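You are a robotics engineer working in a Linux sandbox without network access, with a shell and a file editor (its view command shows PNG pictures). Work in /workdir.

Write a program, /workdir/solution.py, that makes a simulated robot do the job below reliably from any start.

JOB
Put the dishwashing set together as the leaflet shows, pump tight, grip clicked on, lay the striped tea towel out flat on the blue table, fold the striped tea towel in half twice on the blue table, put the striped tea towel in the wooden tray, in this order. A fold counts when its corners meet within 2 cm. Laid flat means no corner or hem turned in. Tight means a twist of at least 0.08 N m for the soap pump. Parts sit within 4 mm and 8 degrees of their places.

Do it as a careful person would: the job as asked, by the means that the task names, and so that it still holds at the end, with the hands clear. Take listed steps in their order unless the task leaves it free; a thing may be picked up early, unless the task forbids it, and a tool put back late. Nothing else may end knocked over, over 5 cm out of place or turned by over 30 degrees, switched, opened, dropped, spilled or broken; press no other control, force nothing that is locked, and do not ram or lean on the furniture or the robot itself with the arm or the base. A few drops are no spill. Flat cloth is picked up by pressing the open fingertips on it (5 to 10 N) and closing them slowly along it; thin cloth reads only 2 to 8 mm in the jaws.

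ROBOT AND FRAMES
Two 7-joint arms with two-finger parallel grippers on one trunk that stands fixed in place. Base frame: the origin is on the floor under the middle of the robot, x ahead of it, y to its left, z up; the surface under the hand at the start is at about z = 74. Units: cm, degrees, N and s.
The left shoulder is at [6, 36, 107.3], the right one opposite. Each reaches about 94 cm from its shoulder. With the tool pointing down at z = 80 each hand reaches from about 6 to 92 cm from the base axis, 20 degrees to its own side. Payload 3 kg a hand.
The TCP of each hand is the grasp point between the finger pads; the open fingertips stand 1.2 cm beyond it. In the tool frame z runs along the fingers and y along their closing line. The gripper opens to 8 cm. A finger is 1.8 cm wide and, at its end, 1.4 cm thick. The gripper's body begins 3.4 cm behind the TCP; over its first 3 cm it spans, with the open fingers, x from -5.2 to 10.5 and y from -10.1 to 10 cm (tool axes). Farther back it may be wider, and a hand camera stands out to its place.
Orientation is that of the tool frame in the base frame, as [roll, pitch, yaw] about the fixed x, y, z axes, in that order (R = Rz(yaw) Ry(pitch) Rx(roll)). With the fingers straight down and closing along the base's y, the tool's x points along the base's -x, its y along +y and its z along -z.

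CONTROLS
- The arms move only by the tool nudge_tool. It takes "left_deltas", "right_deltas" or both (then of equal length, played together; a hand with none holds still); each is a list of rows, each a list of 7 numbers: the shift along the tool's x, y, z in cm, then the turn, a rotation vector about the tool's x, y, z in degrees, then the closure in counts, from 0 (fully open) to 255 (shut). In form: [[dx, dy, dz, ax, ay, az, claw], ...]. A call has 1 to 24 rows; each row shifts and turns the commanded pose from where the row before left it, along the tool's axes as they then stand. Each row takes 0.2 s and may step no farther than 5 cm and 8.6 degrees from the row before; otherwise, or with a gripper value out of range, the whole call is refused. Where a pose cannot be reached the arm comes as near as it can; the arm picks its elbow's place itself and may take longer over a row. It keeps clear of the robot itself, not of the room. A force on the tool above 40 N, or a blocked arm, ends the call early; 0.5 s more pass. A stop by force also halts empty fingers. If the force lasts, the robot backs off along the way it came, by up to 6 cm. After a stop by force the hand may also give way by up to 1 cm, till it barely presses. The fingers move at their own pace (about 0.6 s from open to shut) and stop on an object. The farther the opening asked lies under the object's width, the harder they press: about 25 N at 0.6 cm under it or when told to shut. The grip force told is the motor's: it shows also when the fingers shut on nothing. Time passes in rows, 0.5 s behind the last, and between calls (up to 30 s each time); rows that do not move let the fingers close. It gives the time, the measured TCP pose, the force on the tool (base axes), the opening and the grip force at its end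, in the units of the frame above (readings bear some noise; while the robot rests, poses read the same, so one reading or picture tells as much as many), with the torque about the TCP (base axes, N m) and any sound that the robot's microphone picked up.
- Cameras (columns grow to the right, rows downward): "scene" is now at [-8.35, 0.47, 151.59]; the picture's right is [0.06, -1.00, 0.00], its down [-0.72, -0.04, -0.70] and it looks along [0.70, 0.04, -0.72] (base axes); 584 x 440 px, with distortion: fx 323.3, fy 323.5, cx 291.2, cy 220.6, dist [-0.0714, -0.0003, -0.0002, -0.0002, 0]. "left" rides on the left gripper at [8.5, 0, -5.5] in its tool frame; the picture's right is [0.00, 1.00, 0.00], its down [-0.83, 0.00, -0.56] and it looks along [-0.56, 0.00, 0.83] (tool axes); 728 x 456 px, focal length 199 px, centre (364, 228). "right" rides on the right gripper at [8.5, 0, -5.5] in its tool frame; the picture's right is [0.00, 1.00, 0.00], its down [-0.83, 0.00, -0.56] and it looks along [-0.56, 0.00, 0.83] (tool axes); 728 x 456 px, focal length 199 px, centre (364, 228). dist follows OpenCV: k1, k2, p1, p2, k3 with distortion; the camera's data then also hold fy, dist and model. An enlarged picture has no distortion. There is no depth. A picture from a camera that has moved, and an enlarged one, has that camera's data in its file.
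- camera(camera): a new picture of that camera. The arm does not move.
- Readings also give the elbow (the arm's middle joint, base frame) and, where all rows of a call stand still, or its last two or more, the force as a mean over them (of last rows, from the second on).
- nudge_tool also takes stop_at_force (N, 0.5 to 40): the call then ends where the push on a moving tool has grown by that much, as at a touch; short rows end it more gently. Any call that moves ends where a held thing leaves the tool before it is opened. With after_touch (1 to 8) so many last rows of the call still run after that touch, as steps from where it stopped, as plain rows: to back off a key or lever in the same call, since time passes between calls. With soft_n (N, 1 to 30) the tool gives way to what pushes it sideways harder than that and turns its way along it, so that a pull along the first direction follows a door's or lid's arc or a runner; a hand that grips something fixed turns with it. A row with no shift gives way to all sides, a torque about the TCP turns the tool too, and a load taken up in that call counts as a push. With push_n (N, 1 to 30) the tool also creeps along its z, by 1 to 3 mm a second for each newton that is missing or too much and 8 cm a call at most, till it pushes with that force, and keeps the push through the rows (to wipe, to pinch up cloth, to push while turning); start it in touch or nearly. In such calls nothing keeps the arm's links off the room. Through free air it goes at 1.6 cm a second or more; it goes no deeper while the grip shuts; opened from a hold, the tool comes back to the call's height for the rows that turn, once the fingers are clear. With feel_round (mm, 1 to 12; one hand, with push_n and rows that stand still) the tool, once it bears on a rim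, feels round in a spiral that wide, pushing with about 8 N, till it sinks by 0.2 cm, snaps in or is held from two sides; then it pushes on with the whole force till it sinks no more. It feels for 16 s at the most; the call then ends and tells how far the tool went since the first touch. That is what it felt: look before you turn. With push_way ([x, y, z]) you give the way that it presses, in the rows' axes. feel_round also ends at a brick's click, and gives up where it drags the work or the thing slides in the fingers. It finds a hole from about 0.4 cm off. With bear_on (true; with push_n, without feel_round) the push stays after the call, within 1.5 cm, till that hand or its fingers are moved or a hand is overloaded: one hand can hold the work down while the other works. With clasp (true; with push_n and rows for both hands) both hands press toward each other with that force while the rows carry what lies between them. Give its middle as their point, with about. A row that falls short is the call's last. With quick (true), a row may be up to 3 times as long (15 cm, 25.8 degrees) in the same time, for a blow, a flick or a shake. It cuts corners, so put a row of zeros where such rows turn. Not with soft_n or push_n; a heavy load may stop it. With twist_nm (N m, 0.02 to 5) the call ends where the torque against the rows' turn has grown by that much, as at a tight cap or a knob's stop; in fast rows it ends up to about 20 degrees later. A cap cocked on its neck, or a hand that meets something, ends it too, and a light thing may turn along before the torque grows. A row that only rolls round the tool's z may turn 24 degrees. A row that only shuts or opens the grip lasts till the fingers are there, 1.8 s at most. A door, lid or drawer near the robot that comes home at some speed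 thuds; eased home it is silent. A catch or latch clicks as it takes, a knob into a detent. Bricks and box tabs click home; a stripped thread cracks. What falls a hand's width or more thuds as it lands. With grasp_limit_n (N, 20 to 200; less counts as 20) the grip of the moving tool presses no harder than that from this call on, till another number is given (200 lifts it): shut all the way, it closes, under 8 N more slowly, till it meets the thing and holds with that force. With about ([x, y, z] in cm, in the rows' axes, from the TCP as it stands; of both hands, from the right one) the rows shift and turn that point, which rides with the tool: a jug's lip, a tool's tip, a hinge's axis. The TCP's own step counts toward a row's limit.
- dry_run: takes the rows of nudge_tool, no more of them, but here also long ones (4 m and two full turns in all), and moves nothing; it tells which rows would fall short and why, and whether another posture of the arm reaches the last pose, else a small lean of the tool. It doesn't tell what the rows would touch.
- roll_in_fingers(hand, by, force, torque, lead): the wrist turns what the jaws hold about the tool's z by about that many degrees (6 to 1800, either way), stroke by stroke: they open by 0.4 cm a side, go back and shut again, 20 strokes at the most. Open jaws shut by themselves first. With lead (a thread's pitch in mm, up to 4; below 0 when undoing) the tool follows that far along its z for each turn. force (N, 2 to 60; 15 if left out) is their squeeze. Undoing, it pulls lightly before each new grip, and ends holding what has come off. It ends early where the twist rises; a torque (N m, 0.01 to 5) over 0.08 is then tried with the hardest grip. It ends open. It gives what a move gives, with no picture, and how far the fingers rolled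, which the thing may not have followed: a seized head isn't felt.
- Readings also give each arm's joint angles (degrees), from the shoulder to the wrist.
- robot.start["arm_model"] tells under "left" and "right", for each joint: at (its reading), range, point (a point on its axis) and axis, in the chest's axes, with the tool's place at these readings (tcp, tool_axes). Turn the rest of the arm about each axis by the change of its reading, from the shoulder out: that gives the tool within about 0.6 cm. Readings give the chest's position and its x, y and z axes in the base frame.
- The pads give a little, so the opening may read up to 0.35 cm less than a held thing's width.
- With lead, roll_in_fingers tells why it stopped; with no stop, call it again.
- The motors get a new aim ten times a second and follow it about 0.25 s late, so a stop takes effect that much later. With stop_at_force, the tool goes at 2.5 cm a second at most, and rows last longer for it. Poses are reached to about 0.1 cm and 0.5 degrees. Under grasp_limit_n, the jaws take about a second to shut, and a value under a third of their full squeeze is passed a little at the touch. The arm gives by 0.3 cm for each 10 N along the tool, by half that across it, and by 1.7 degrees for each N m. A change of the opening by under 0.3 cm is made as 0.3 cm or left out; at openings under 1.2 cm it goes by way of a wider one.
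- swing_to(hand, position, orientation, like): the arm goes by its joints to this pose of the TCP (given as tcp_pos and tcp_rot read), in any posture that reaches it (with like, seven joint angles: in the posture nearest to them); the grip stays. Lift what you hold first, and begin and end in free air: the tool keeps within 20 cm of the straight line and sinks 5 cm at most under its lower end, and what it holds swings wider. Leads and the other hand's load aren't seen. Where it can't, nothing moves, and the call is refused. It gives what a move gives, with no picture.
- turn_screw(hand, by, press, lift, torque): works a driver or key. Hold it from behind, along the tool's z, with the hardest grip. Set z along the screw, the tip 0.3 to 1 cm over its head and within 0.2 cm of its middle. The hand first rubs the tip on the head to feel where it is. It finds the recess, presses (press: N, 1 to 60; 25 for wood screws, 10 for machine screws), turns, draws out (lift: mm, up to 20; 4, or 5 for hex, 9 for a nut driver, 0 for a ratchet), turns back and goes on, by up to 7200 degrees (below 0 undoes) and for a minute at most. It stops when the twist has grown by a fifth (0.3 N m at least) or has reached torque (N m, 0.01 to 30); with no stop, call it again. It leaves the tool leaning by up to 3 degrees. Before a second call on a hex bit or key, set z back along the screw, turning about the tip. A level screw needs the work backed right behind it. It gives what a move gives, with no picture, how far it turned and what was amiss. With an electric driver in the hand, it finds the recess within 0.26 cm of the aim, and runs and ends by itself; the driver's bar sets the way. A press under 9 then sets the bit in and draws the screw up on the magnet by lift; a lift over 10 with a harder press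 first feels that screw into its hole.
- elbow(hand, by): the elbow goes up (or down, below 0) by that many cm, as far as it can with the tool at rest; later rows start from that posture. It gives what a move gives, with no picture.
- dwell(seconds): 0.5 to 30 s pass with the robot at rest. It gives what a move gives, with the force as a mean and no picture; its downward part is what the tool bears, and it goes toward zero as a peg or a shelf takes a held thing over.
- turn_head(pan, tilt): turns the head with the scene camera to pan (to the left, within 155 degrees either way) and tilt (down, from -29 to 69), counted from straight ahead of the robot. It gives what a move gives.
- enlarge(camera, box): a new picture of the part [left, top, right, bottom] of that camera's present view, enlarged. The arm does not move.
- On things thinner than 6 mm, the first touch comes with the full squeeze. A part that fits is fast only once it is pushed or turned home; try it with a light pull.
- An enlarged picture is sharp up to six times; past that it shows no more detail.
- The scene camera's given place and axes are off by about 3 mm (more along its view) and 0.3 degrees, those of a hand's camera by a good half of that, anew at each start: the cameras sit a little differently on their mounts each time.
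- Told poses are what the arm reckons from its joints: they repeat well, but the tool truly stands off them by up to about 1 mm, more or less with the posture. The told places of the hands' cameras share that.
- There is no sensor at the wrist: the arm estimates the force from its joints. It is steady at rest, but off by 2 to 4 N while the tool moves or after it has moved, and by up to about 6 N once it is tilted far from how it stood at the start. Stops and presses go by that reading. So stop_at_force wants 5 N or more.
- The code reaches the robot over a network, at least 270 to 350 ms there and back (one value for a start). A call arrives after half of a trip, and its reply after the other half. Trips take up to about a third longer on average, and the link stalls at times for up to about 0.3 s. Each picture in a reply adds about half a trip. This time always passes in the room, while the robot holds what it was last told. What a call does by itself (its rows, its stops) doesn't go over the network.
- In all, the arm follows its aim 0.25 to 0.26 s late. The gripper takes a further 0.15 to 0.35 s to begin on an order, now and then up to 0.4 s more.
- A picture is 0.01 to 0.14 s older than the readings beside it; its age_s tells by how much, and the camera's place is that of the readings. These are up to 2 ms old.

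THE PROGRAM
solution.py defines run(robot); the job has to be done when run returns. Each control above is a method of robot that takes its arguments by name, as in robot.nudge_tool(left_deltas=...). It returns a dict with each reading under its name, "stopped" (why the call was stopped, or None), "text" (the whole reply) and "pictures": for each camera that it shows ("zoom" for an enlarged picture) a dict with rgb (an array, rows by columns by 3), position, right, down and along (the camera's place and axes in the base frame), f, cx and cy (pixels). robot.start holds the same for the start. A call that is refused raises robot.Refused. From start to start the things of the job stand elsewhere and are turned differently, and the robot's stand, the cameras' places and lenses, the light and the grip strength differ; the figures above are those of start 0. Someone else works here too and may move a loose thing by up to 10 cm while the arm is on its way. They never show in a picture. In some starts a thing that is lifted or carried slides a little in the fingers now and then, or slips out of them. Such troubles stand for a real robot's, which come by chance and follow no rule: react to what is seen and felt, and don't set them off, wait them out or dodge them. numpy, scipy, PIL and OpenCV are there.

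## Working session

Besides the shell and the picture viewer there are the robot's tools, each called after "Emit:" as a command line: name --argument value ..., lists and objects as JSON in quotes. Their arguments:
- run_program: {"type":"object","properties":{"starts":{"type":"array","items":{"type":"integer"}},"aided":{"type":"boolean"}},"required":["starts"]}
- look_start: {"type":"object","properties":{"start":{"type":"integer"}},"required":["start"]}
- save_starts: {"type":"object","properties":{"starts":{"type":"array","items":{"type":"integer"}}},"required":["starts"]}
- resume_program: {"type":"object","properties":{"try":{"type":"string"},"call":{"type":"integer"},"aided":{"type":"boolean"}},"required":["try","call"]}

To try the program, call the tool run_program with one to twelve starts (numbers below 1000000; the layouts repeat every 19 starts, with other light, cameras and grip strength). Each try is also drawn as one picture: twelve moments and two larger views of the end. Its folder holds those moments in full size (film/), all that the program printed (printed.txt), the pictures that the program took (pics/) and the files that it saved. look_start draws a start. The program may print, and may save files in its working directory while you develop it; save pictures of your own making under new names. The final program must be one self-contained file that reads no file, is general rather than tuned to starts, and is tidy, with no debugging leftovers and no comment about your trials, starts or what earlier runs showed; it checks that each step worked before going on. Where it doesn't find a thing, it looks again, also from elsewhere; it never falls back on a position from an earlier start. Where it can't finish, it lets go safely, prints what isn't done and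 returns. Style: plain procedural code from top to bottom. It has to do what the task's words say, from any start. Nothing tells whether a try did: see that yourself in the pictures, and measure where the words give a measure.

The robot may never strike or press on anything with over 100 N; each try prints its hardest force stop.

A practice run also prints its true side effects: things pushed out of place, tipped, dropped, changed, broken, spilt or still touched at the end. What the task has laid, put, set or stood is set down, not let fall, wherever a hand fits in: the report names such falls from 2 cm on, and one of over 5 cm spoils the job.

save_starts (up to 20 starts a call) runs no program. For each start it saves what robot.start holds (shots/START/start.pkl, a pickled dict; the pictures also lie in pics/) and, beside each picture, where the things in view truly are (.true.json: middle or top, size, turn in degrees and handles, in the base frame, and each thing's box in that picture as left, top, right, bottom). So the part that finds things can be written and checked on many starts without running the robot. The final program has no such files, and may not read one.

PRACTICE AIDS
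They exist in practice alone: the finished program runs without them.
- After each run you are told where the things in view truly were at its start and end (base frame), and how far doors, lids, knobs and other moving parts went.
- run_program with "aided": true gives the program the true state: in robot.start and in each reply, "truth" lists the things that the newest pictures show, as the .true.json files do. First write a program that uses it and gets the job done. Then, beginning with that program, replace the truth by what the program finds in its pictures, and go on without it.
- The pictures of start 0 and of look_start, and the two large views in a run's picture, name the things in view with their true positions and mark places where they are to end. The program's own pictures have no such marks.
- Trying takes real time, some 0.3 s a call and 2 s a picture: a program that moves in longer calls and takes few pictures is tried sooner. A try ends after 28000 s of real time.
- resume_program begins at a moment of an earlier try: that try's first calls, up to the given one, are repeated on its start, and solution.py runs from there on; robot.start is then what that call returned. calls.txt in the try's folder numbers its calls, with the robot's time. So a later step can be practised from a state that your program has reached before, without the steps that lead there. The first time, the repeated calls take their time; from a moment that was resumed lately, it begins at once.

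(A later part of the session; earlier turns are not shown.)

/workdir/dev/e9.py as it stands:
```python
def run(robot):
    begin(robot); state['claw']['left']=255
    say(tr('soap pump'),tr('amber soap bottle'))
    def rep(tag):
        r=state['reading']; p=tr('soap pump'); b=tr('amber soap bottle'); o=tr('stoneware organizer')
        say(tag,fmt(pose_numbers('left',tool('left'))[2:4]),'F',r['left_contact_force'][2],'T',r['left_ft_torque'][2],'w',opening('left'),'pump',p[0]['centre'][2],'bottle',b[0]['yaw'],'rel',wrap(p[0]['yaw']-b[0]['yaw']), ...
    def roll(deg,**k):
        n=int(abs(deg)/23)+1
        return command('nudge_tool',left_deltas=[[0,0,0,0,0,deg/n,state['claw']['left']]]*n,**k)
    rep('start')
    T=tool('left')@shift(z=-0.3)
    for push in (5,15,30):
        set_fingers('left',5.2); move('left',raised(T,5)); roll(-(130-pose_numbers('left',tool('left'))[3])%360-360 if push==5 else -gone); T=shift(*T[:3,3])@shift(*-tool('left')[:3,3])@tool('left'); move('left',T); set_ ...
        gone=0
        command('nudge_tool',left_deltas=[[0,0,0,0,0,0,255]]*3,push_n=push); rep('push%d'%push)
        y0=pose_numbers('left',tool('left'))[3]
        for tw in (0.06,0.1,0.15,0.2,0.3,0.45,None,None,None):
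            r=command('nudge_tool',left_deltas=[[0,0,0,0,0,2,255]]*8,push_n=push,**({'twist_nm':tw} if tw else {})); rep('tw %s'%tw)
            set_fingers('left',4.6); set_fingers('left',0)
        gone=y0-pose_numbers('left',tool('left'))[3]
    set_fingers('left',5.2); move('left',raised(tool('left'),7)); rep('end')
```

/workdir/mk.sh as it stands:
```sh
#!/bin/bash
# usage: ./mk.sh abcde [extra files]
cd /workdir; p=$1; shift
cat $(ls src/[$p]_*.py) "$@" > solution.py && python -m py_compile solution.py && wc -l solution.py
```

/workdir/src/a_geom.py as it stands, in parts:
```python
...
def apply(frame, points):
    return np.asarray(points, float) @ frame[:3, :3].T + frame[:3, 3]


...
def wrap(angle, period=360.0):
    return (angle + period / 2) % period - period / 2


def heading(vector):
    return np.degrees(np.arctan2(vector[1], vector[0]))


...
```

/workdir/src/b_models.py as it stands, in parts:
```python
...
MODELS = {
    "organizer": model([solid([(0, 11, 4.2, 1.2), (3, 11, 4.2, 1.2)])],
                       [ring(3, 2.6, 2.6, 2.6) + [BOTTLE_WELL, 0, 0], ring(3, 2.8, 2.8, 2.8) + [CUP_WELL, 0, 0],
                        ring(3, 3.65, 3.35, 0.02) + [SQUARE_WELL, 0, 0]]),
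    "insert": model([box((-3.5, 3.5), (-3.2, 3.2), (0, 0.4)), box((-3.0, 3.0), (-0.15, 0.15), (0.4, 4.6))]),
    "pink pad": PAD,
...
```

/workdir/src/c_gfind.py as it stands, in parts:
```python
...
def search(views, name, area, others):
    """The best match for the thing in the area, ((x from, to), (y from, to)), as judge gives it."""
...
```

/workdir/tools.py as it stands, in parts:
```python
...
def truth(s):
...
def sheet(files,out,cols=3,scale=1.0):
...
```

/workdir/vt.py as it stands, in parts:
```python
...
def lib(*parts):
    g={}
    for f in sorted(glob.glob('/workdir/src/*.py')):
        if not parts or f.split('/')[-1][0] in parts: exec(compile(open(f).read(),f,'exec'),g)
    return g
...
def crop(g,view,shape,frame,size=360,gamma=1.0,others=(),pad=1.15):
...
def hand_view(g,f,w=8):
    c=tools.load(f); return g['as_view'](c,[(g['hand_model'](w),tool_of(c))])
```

```bash
cd /workdir && sed -i "s/roll(-(130-pose_numbers('left',tool('left'))\[3\])%360-360 if push==5 else -gone)/roll(-340 if push==5 else -gone)/; s/T=tool('left')@shift(z=-0.3)/T=raised(tool('left'),0.4)/" dev/e9.py && ./mk.sh a-h dev/aid.py dev/e9.py
```

```text
1102 solution.py
```

Emit:
resume_program --try "012_start5" --call 107 --aided true

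```text
start 5: the program ran to its end; ended at 427 s after 102 calls; force stops 2, the hardest at 42 N; side effects: none; picture: runs/013_start5/film.png
truly, at the start (base frame, cm): stoneware organizer middle [61.5, 32.1, 75.5], turned -76.0 degrees; drain insert middle [60.1, 5.3, 76.3], turned 55.0 degrees; scouring pad middle [52.7, 47.8, 76.5], turned -7.0 degrees; scouring pad middle [36.2, 34.3, 76.5], turned 120.0 degrees; amber soap bottle middle [47.6, 30.0, 79.1], turned -81.0 degrees; brush cup middle [45.3, 54.6, 75.4], turned -76.0 degrees; dish soap cake middle [49.4, 11.0, 74.6], turned 120.0 degrees; pot brush head middle [39.0, 2.0, 76.3], turned 55.0 degrees; soap pump middle [46.2, 39.8, 81.5], turned -89.0 degrees; pot brush grip middle [50.8, 20.6, 75.8], turned -172.0 degrees; striped tea towel middle [56.4, -10.0, 76.6], its own corners [[58.9, -8.7, 74.4], [70.2, -6.3, 75.8], [55.7, -4.3, 76.8], [48.8, -19.1, 74.1]], 17% lying open; blue table top [59.9, 0.0, 74.0], turned -90.0 degrees; tray top [50.0, -37.0, 74.5], turned -90.0 degrees; pump stand middle [47.1, 39.8, 78.2], turned -89.0 degrees; leaflet middle [80.2, 28.7, 87.3], turned -90.0 degrees
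truly, at the end (base frame, cm): stoneware organizer middle [61.5, 32.1, 75.5], turned -76.0 degrees; drain insert middle [62.9, 25.9, 77.3], turned 104.0 degrees; scouring pad middle [52.6, 47.8, 76.5], turned -7.0 degrees; scouring pad middle [36.2, 34.3, 76.5], turned 120.0 degrees; amber soap bottle middle [59.6, 39.5, 80.1], turned 148.0 degrees; brush cup middle [45.3, 54.6, 75.4], turned -76.0 degrees; dish soap cake middle [49.4, 11.0, 74.6], turned 120.0 degrees; pot brush head middle [39.0, 2.0, 76.3], turned 55.0 degrees; soap pump middle [60.3, 40.1, 82.4], turned 130.0 degrees; pot brush grip middle [50.8, 20.6, 75.8], turned -172.0 degrees; striped tea towel middle [56.4, -10.0, 76.6], its own corners [[58.9, -8.7, 74.4], [70.2, -6.3, 75.8], [55.7, -4.3, 76.8], [48.8, -19.1, 74.1]], 17% lying open; blue table top [59.9, 0.0, 74.0], turned -90.0 degrees; tray top [50.0, -37.0, 74.5], turned -90.0 degrees; pump stand middle [47.1, 39.8, 78.2], turned -89.0 degrees; leaflet middle [80.2, 28.7, 87.3], turned -90.0 degrees
```

```bash
cd /workdir && cat runs/013_start5/log.txt | cut -c1-900
```

```text
 228.9 [{'name': 'soap pump', 'centre': [58.8, 39.6, 82.4], 'size': [3.6, 5.4, 12.0], 'yaw': -95.0, 'tilt': 0, 'foot_top_z': [76.4, 88.5]}] [{'name': 'amber soap bottle', 'centre': [59.8, 39.5, 80.1], 'size': [4.8, 4.8, 10.2], 'yaw': -89.0, 'tilt': 0, 'foot_top_z': [75.0, 85.2]}]
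 228.9 start [85.04 134.20] F 9.4 T 0.0 w 3.48 pump 82.4 bottle -89.0 rel -6.0 
 236.7    ! nudge_tool stopped in row 1 (left hand): the force on the tool passed its limit at 40 N (the readings are from after the stop); the commanded pose is now the measured one []
 238.1 regrip [89.89 114.10] F 8.2 T 0.05 w 0.0 pump 82.7 bottle -104.0 rel -8.0 
 239.6 push5 [89.89 114.10] F 6.2 T 0.02 w 0.0 pump 82.7 bottle -104.0 rel -8.0 
 242.8 tw 0.06 [89.89 98.10] F 4.0 T 0.03 w 0.0 pump 82.7 bottle -105.0 rel -8.0 
 249.1 tw 0.1 [89.69 82.40] F 4.7 T -0.05 w 0.0 pump 82.5 bottle -107.0 rel -8.0 
 254.9 tw 0.15 [89.68 66.30] F 4.9 T -0.05 w 0.0 pump 82.4 bottle -111.0 rel -7.0 
 260.8 tw 0.2 [89.69 49.90] F 4.3 T 0.02 w 0.0 pump 82.5 bottle -114.0 rel -8.0 
 266.9 tw 0.3 [89.68 34.30] F 6.0 T -0.03 w 0.0 pump 82.4 bottle -118.0 rel -7.0 
 273.3 tw 0.45 [89.69 18.00] F 5.3 T 0.05 w 0.0 pump 82.5 bottle -120.0 rel -7.0 
 279.7 tw None [89.69 2.20] F 2.9 T -0.02 w 0.0 pump 82.5 bottle -120.0 rel -8.0 
 286.2 tw None [89.68 -14.00] F 4.7 T 0.0 w 0.0 pump 82.5 bottle -121.0 rel -8.0 
 292.4 tw None [89.70 -29.90] F 6.2 T -0.03 w 0.0 pump 82.5 bottle -122.0 rel -8.0 
 306.3    ! nudge_tool  ['left hand out of reach, approached as far as the arm can: row 3 (row 3: joint 7 at its end (1 is at the shoulder); short by 0.0 cm and 7.0 degrees)']
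 308.9 regrip [85.47 -191.00] F 0.8 T -0.03 w 3.46 pump 82.5 bottle -122.0 rel -7.0 
 310.4 push15 [85.45 -191.00] F 13.5 T -0.02 w 3.46 pump 82.4 bottle -122.0 rel -7.0 
 311.8    ! nudge_tool stopped in row 3 (left hand): the torque grew by the amount asked; the commanded pose is now the measured one []
 311.8 tw 0.06 [85.45 -193.10] F 2.7 T 0.05 w 3.46 pump 82.5 bottle -124.0 rel -7.0 stopped in row 3 (left hand): the torque grew by the amount asked; the commanded pose is now the measured one
 316.7    ! nudge_tool stopped in row 5 (left hand): the torque grew by the amount asked; the commanded pose is now the measured one []
 316.7 tw 0.1 [85.47 -200.20] F 0.7 T 0.04 w 3.46 pump 82.5 bottle -129.0 rel -9.0 stopped in row 5 (left hand): the torque grew by the amount asked; the commanded pose is now the measured one
 322.5    ! nudge_tool stopped in row 6 (left hand): the torque grew by the amount asked; the commanded pose is now the measured one []
 322.5 tw 0.15 [85.33 -209.80] F 0.4 T -0.15 w 3.46 pump 82.5 bottle -132.0 rel -16.0 stopped in row 6 (left hand): the torque grew by the amount asked; the commanded pose is now the measured one
 327.8    ! nudge_tool stopped in row 4 (left hand): the torque grew by the amount asked; the commanded pose is now the measured one []
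 327.8 tw 0.2 [85.22 -215.40] F 2.1 T 0.01 w 3.46 pump 82.5 bottle -135.0 rel -18.0 stopped in row 4 (left hand): the torque grew by the amount asked; the commanded pose is now the measured one
 335.1 tw 0.3 [85.12 129.00] F 15.5 T 0.12 w 3.46 pump 82.5 bottle -150.0 rel -17.0 
 343.0 tw 0.45 [85.08 113.00] F 12.4 T 0.11 w 3.44 pump 82.4 bottle -163.0 rel -18.0 
 349.3 tw None [85.09 97.00] F 13.2 T 0.05 w 3.44 pump 82.5 bottle -178.0 rel -18.0 
 355.6 tw None [85.04 80.90] F 15.9 T 0.08 w 3.43 pump 82.4 bottle 166.0 rel -17.0 
 362.3 tw None [85.01 65.10] F 14.9 T 0.12 w 3.42 pump 82.4 bottle 151.0 rel -18.0 
 379.9    ! nudge_tool  ['left hand out of reach, approached as far as the arm can: row 4 (row 4: joint 2, 7 at its end (1 is at the shoulder); short by 0.1 cm and 21.0 degrees)']
 381.3    ! nudge_tool stopped in row 2 (left hand): the force on the tool passed its limit at 42 N (the readings are from after the stop); the commanded pose is now the measured one []
 383.2 regrip [89.87 108.40] F 15.3 T -0.02 w 0.0 pump 82.5 bottle 148.0 rel -18.0 
 384.6 push30 [89.86 108.30] F 30.4 T -0.09 w 0.0 pump 82.5 bottle 147.0 rel -17.0 
 385.8    ! nudge_tool stopped in row 2 (left hand): the torque grew by the amount asked; the commanded pose is now the measured one ['left hand out of reach, approached as far as the arm can: row 1 (row 1: joint 7 at its end (1 is at the shoulder); short by 0.0 cm and 1.0 degrees)']
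 385.8 tw 0.06 [89.75 107.70] F 4.0 T -0.04 w 0.0 pump 82.5 bottle 147.0 rel -18.0 stopped in row 2 (left hand): the torque grew by the amount asked; the commanded pose is now the measured one
 389.8    ! nudge_tool  ['left hand out of reach, approached as far as the arm can: row 1 (row 1: joint 7 at its end (1 is at the shoulder); short by 0.0 cm and 2.0 degrees)']
 389.8 tw 0.1 [89.77 107.70] F -0.6 T 0.04 w 0.0 pump 82.4 bottle 148.0 rel -18.0 
 394.2    ! nudge_tool  ['left hand out of reach, approached as far as the arm can: row 1 (row 1: joint 7 at its end (1 is at the shoulder); short by 0.0 cm and 2.0 degrees)']
 394.2 tw 0.15 [89.80 108.20] F 0.1 T 0.08 w 0.0 pump 82.4 bottle 148.0 rel -18.0 
 398.9    ! nudge_tool  ['left hand out of reach, approached as far as the arm can: row 1 (row 1: joint 7 at its end (1 is at the shoulder); short by 0.0 cm and 2.0 degrees)']
 398.9 tw 0.2 [89.80 108.10] F -0.3 T 0.08 w 0.0 pump 82.4 bottle 148.0 rel -18.0 
 403.3    ! nudge_tool  ['left hand out of reach, approached as far as the arm can: row 1 (row 1: joint 7 at its end (1 is at the shoulder); short by 0.0 cm and 2.0 degrees)']
 403.3 tw 0.3 [89.80 108.10] F -0.3 T 0.07 w 0.0 pump 82.4 bottle 148.0 rel -18.0 
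 408.2    ! nudge_tool  ['left hand out of reach, approached as far as the arm can: row 1 (row 1: joint 7 at its end (1 is at the shoulder); short by 0.0 cm and 2.0 degrees)']
 408.2 tw 0.45 [89.80 108.10] F -0.2 T 0.07 w 0.0 pump 82.4 bottle 148.0 rel -18.0 
 412.6    ! nudge_tool  ['left hand out of reach, approached as far as the arm can: row 1 (row 1: joint 7 at its end (1 is at the shoulder); short by 0.0 cm and 2.0 degrees)']
 412.6 tw None [89.80 108.10] F -0.3 T 0.07 w 0.0 pump 82.4 bottle 148.0 rel -18.0 
 416.8    ! nudge_tool  ['left hand out of reach, approached as far as the arm can: row 1 (row 1: joint 7 at its end (1 is at the shoulder); short by 0.0 cm and 2.0 degrees)']
 416.8 tw None [89.80 108.10] F -0.2 T 0.07 w 0.0 pump 82.4 bottle 148.0 rel -18.0 
 421.2    ! nudge_tool  ['left hand out of reach, approached as far as the arm can: row 1 (row 1: joint 7 at its end (1 is at the shoulder); short by 0.0 cm and 2.0 degrees)']
 421.2 tw None [89.80 108.10] F -0.2 T 0.08 w 0.0 pump 82.4 bottle 148.0 rel -18.0 
 426.9 end [96.72 107.60] F 0.0 T -0.04 w 5.18 pump 82.4 bottle 148.0 rel -18.0 
```

```bash
cd /workdir
cat /tmp/t7.py; python - <<'E'
import tools
for s in range(19):
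    for t in tools.truth(s):
        if t['name']=='soap pump': print(s,{k:v for k,v in t.items() if k not in('name','box')})
E
```

```text
import sys; sys.path.insert(0,'/workdir')
from vt import *
g=lib('a','b','c'); globals().update(g)
ims=[]
for s in map(int,sys.argv[1:]):
    f=sorted(glob.glob(f'/workdir/runs/008_start{s}/pics/*.png')); tt=tools.truth(s)
    tb=[t for t in tt if t['name']=='blue table'][0]['top']; xf=tb[0]-29.9; yl=tb[1]+60
    sc=tools.load(f[3]); K=np.array([[sc['f'],0,sc['cx']],[0,sc['fy'],sc['cy']],[0,0,1]]); sc['rgb']=cv2.undistort(sc['rgb'],K,sc['dist']); sc=as_view(sc)
    ta=table_area(sc); line=f'{s} table {ta[0][0]-xf:.1f} {ta[1][1]-yl:.1f}'
    ims.append(draw(g,sc,MODELS['table'],shift(np.mean(ta[0]),np.mean(ta[1]),74)))
    vs=[hand_view(g,f[k]) for k in (6,7)]
    found={}; t0=time.time()
    for n in ('tray','organizer','stand','pink pad','blue pad','bottle','leaflet','cake','brush head','brush grip','insert','cup','pump'):
        others=[(MODELS[k],F) for k,F in found.items()]
        big=n in('leaflet','tray')
        q,F=(1,find_leaflet(sc,ta)) if n=='leaflet' else search([sc] if big else vs,n,((xf+25,xf+55),(ta[1][0]+20,ta[1][1]-20)) if n=='leaflet' else ta if big else ((xf,xf+42),(yl-85,yl)),others)
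        if F is None: line+=f' | {n} NONE'; continue
        found[n]=F
        if big: draw(g,sc,MODELS[n],F,img=ims[-1],col=(0,0,255))
        c=apply(F,{'pump':[0,.9,-1],'leaflet':[9.65,0,0]}.get(n,[0,0,0]))
        cand=[t for t in tt if NAMES.get(t['name'],t['name'])==n or (t['name']=='scouring pad' and 'pad' in n) or (t['name']=='wooden tray' and n=='tray')]
        cand=[t for t in cand if 'centre' in t]
        if not cand: line+=f' | {n} {q:.2f} ?'; continue
        t=min(cand,key=lambda t:np.linalg.norm(c[:2]-t['centre'][:2])); e=np.linalg.norm(c[:2]-t['centre'][:2])
        per={1:0,12:180,30:180}.get(len(RESTS.get(n,RESTS['pump'])[0][1]),360); ey=wrap(heading(F[:,0])-t['yaw']-(90 if big else 0),per) if per and n!='pump' else 0
        line+=f' | {n.split()[-1][:5]} {q:.2f}'+(f' ERR {e:.1f} {ey:.0f}' if e>(2 if big else .8) or abs(ey)>4 else '')
    print(line,round(time.time()-t0),flush=True)
cv2.imwrite('/tmp/v%s.png'%sys.argv[1],np.vstack([i[80:330] for i in ims]))
0 {'centre': [53.5, 52.7, 76.2], 'size': [3.6, 5.4, 12.0], 'yaw': 91.0, 'tilt': 102, 'foot_top_z': [72.7, 79.7]}
1 {'centre': [63.9, 43.1, 76.2], 'size': [3.6, 5.4, 12.0], 'yaw': -26.0, 'tilt': 102, 'foot_top_z': [72.7, 79.7]}
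2 {'centre': [43.0, 43.6, 76.2], 'size': [3.6, 5.4, 12.0], 'yaw': 127.0, 'tilt': 102, 'foot_top_z': [72.7, 79.7]}
3 {'centre': [64.8, 42.6, 76.2], 'size': [3.6, 5.4, 12.0], 'yaw': 24.0, 'tilt': 102, 'foot_top_z': [72.7, 79.7]}
4 {'centre': [63.2, 55.7, 76.2], 'size': [3.6, 5.4, 12.0], 'yaw': 96.0, 'tilt': 102, 'foot_top_z': [72.7, 79.7]}
5 {'centre': [46.2, 39.8, 81.5], 'size': [3.6, 5.4, 12.0], 'yaw': -89.0, 'tilt': 0, 'foot_top_z': [75.5, 87.5]}
6 {'centre': [46.5, 12.5, 76.2], 'size': [3.6, 5.4, 12.0], 'yaw': -78.0, 'tilt': 102, 'foot_top_z': [72.7, 79.7]}
7 {'centre': [43.8, 11.3, 76.2], 'size': [3.6, 5.4, 12.0], 'yaw': -129.0, 'tilt': 102, 'foot_top_z': [72.7, 79.7]}
8 {'centre': [43.6, 8.3, 76.2], 'size': [3.6, 5.4, 12.0], 'yaw': 119.0, 'tilt': 102, 'foot_top_z': [72.7, 79.7]}
9 {'centre': [61.6, 11.7, 76.2], 'size': [3.6, 5.4, 12.0], 'yaw': 125.0, 'tilt': 102, 'foot_top_z': [72.7, 79.7]}
10 {'centre': [57.6, 47.7, 76.2], 'size': [3.6, 5.4, 12.0], 'yaw': 100.0, 'tilt': 102, 'foot_top_z': [72.7, 79.7]}
11 {'centre': [41.3, 25.9, 76.2], 'size': [3.6, 5.4, 12.0], 'yaw': -136.0, 'tilt': 102, 'foot_top_z': [72.7, 79.7]}
12 {'centre': [53.3, 32.8, 76.2], 'size': [3.6, 5.4, 12.0], 'yaw': 96.0, 'tilt': 102, 'foot_top_z': [72.7, 79.7]}
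13 {'centre': [62.1, 15.0, 76.2], 'size': [3.6, 5.4, 12.0], 'yaw': -138.0, 'tilt': 102, 'foot_top_z': [72.7, 79.7]}
14 {'centre': [50.8, 52.6, 76.5], 'size': [3.6, 5.4, 12.0], 'yaw': 174.0, 'tilt': 102, 'foot_top_z': [73.2, 79.7]}
15 {'centre': [56.8, 46.8, 76.2], 'size': [3.6, 5.4, 12.0], 'yaw': 25.0, 'tilt': 102, 'foot_top_z': [72.8, 79.6]}
16 {'centre': [61.1, 26.5, 76.2], 'size': [3.6, 5.4, 12.0], 'yaw': -103.0, 'tilt': 102, 'foot_top_z': [72.7, 79.7]}
17 {'centre': [47.3, 40.7, 76.3], 'size': [3.6, 5.4, 12.0], 'yaw': 126.0, 'tilt': 102, 'foot_top_z': [73.2, 79.5]}
18 {'centre': [51.2, 6.6, 76.2], 'size': [3.6, 5.4, 12.0], 'yaw': 33.0, 'tilt': 102, 'foot_top_z': [72.7, 79.7]}
```

```bash
cd /workdir && cat > /tmp/t8.py <<'E'
import sys; sys.path.insert(0,'/workdir')
from vt import *
g=lib('a','b','c'); globals().update(g)
for s in (1,2,3,4,9,14,15,17,18):
    f=sorted(glob.glob(f'/workdir/runs/008_start{s}/pics/*.png')); tt=tools.truth(s)
    t=[t for t in tt if t['name']=='soap pump'][0]
    vs=[hand_view(g,f[k]) for k in (6,7)]
    x,y,_=t['centre']
    q,F=search(vs,'pump',((x-4,x+4),(y-4,y+4)),[])
    print(s,'%.2f'%q,t['yaw'],'x %.0f y %.0f z %.0f'%tuple(wrap(heading(F[:,k])-t['yaw']) for k in range(3)),np.round(F[2,:],2),np.round(apply(F,[0,.9,-1])-t['centre'],2))
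E
python /tmp/t8.py
```

```text
1 0.47 -26.0 x -176 y 48 z -44 [-0.95 -0.23 -0.21 76.27] [ 0.11 -0.52  0.08]
2 0.53 127.0 x -176 y 49 z -44 [-0.95 -0.23 -0.21 76.27] [ 0.59 -0.33  0.08]
3 0.47 24.0 x -176 y 49 z -44 [-0.95 -0.23 -0.21 76.27] [0.04 0.02 0.08]
4 0.55 96.0 x -176 y 48 z -45 [-0.95 -0.23 -0.21 76.27] [-0.15 -0.    0.08]
9 0.53 125.0 x -175 y 50 z -43 [-0.95 -0.23 -0.21 76.27] [ 0.09 -0.04  0.08]
14 0.40 174.0 x -20 y -64 z 29 [ 0.95 -0.23 -0.21 76.22] [-0.4   1.78 -0.27]
15 0.53 25.0 x -170 y 55 z -38 [-0.95 -0.23 -0.21 76.27] [ 0.05 -0.32  0.08]
17 0.55 126.0 x -146 y 79 z -14 [-0.95 -0.23 -0.21 76.27] [ 0.05  0.17 -0.02]
18 0.48 33.0 x -173 y 52 z -41 [-0.95 -0.23 -0.21 76.27] [0.01 0.19 0.08]
```

```bash
cd /workdir && cat > /tmp/t8.py <<'E'
import sys; sys.path.insert(0,'/workdir')
from vt import *
g=lib('a','b','c'); globals().update(g); ims=[]
for s in (14,15,17,2):
    f=sorted(glob.glob(f'/workdir/runs/008_start{s}/pics/*.png')); tt=tools.truth(s)
    t=[t for t in tt if t['name']=='soap pump'][0]
    vs=[hand_view(g,f[k]) for k in (6,7)]
    x,y,_=t['centre']
    q,F=search(vs,'pump',((x-4,x+4),(y-4,y+4)),[])
    for v in vs: ims.append(crop(g,v,MODELS['pump'],F,380,pad=1.7))
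tools.sheet(ims,'v.png',4)
E
rm -f v.png; python /tmp/t8.py
```

```text
(no output)
```

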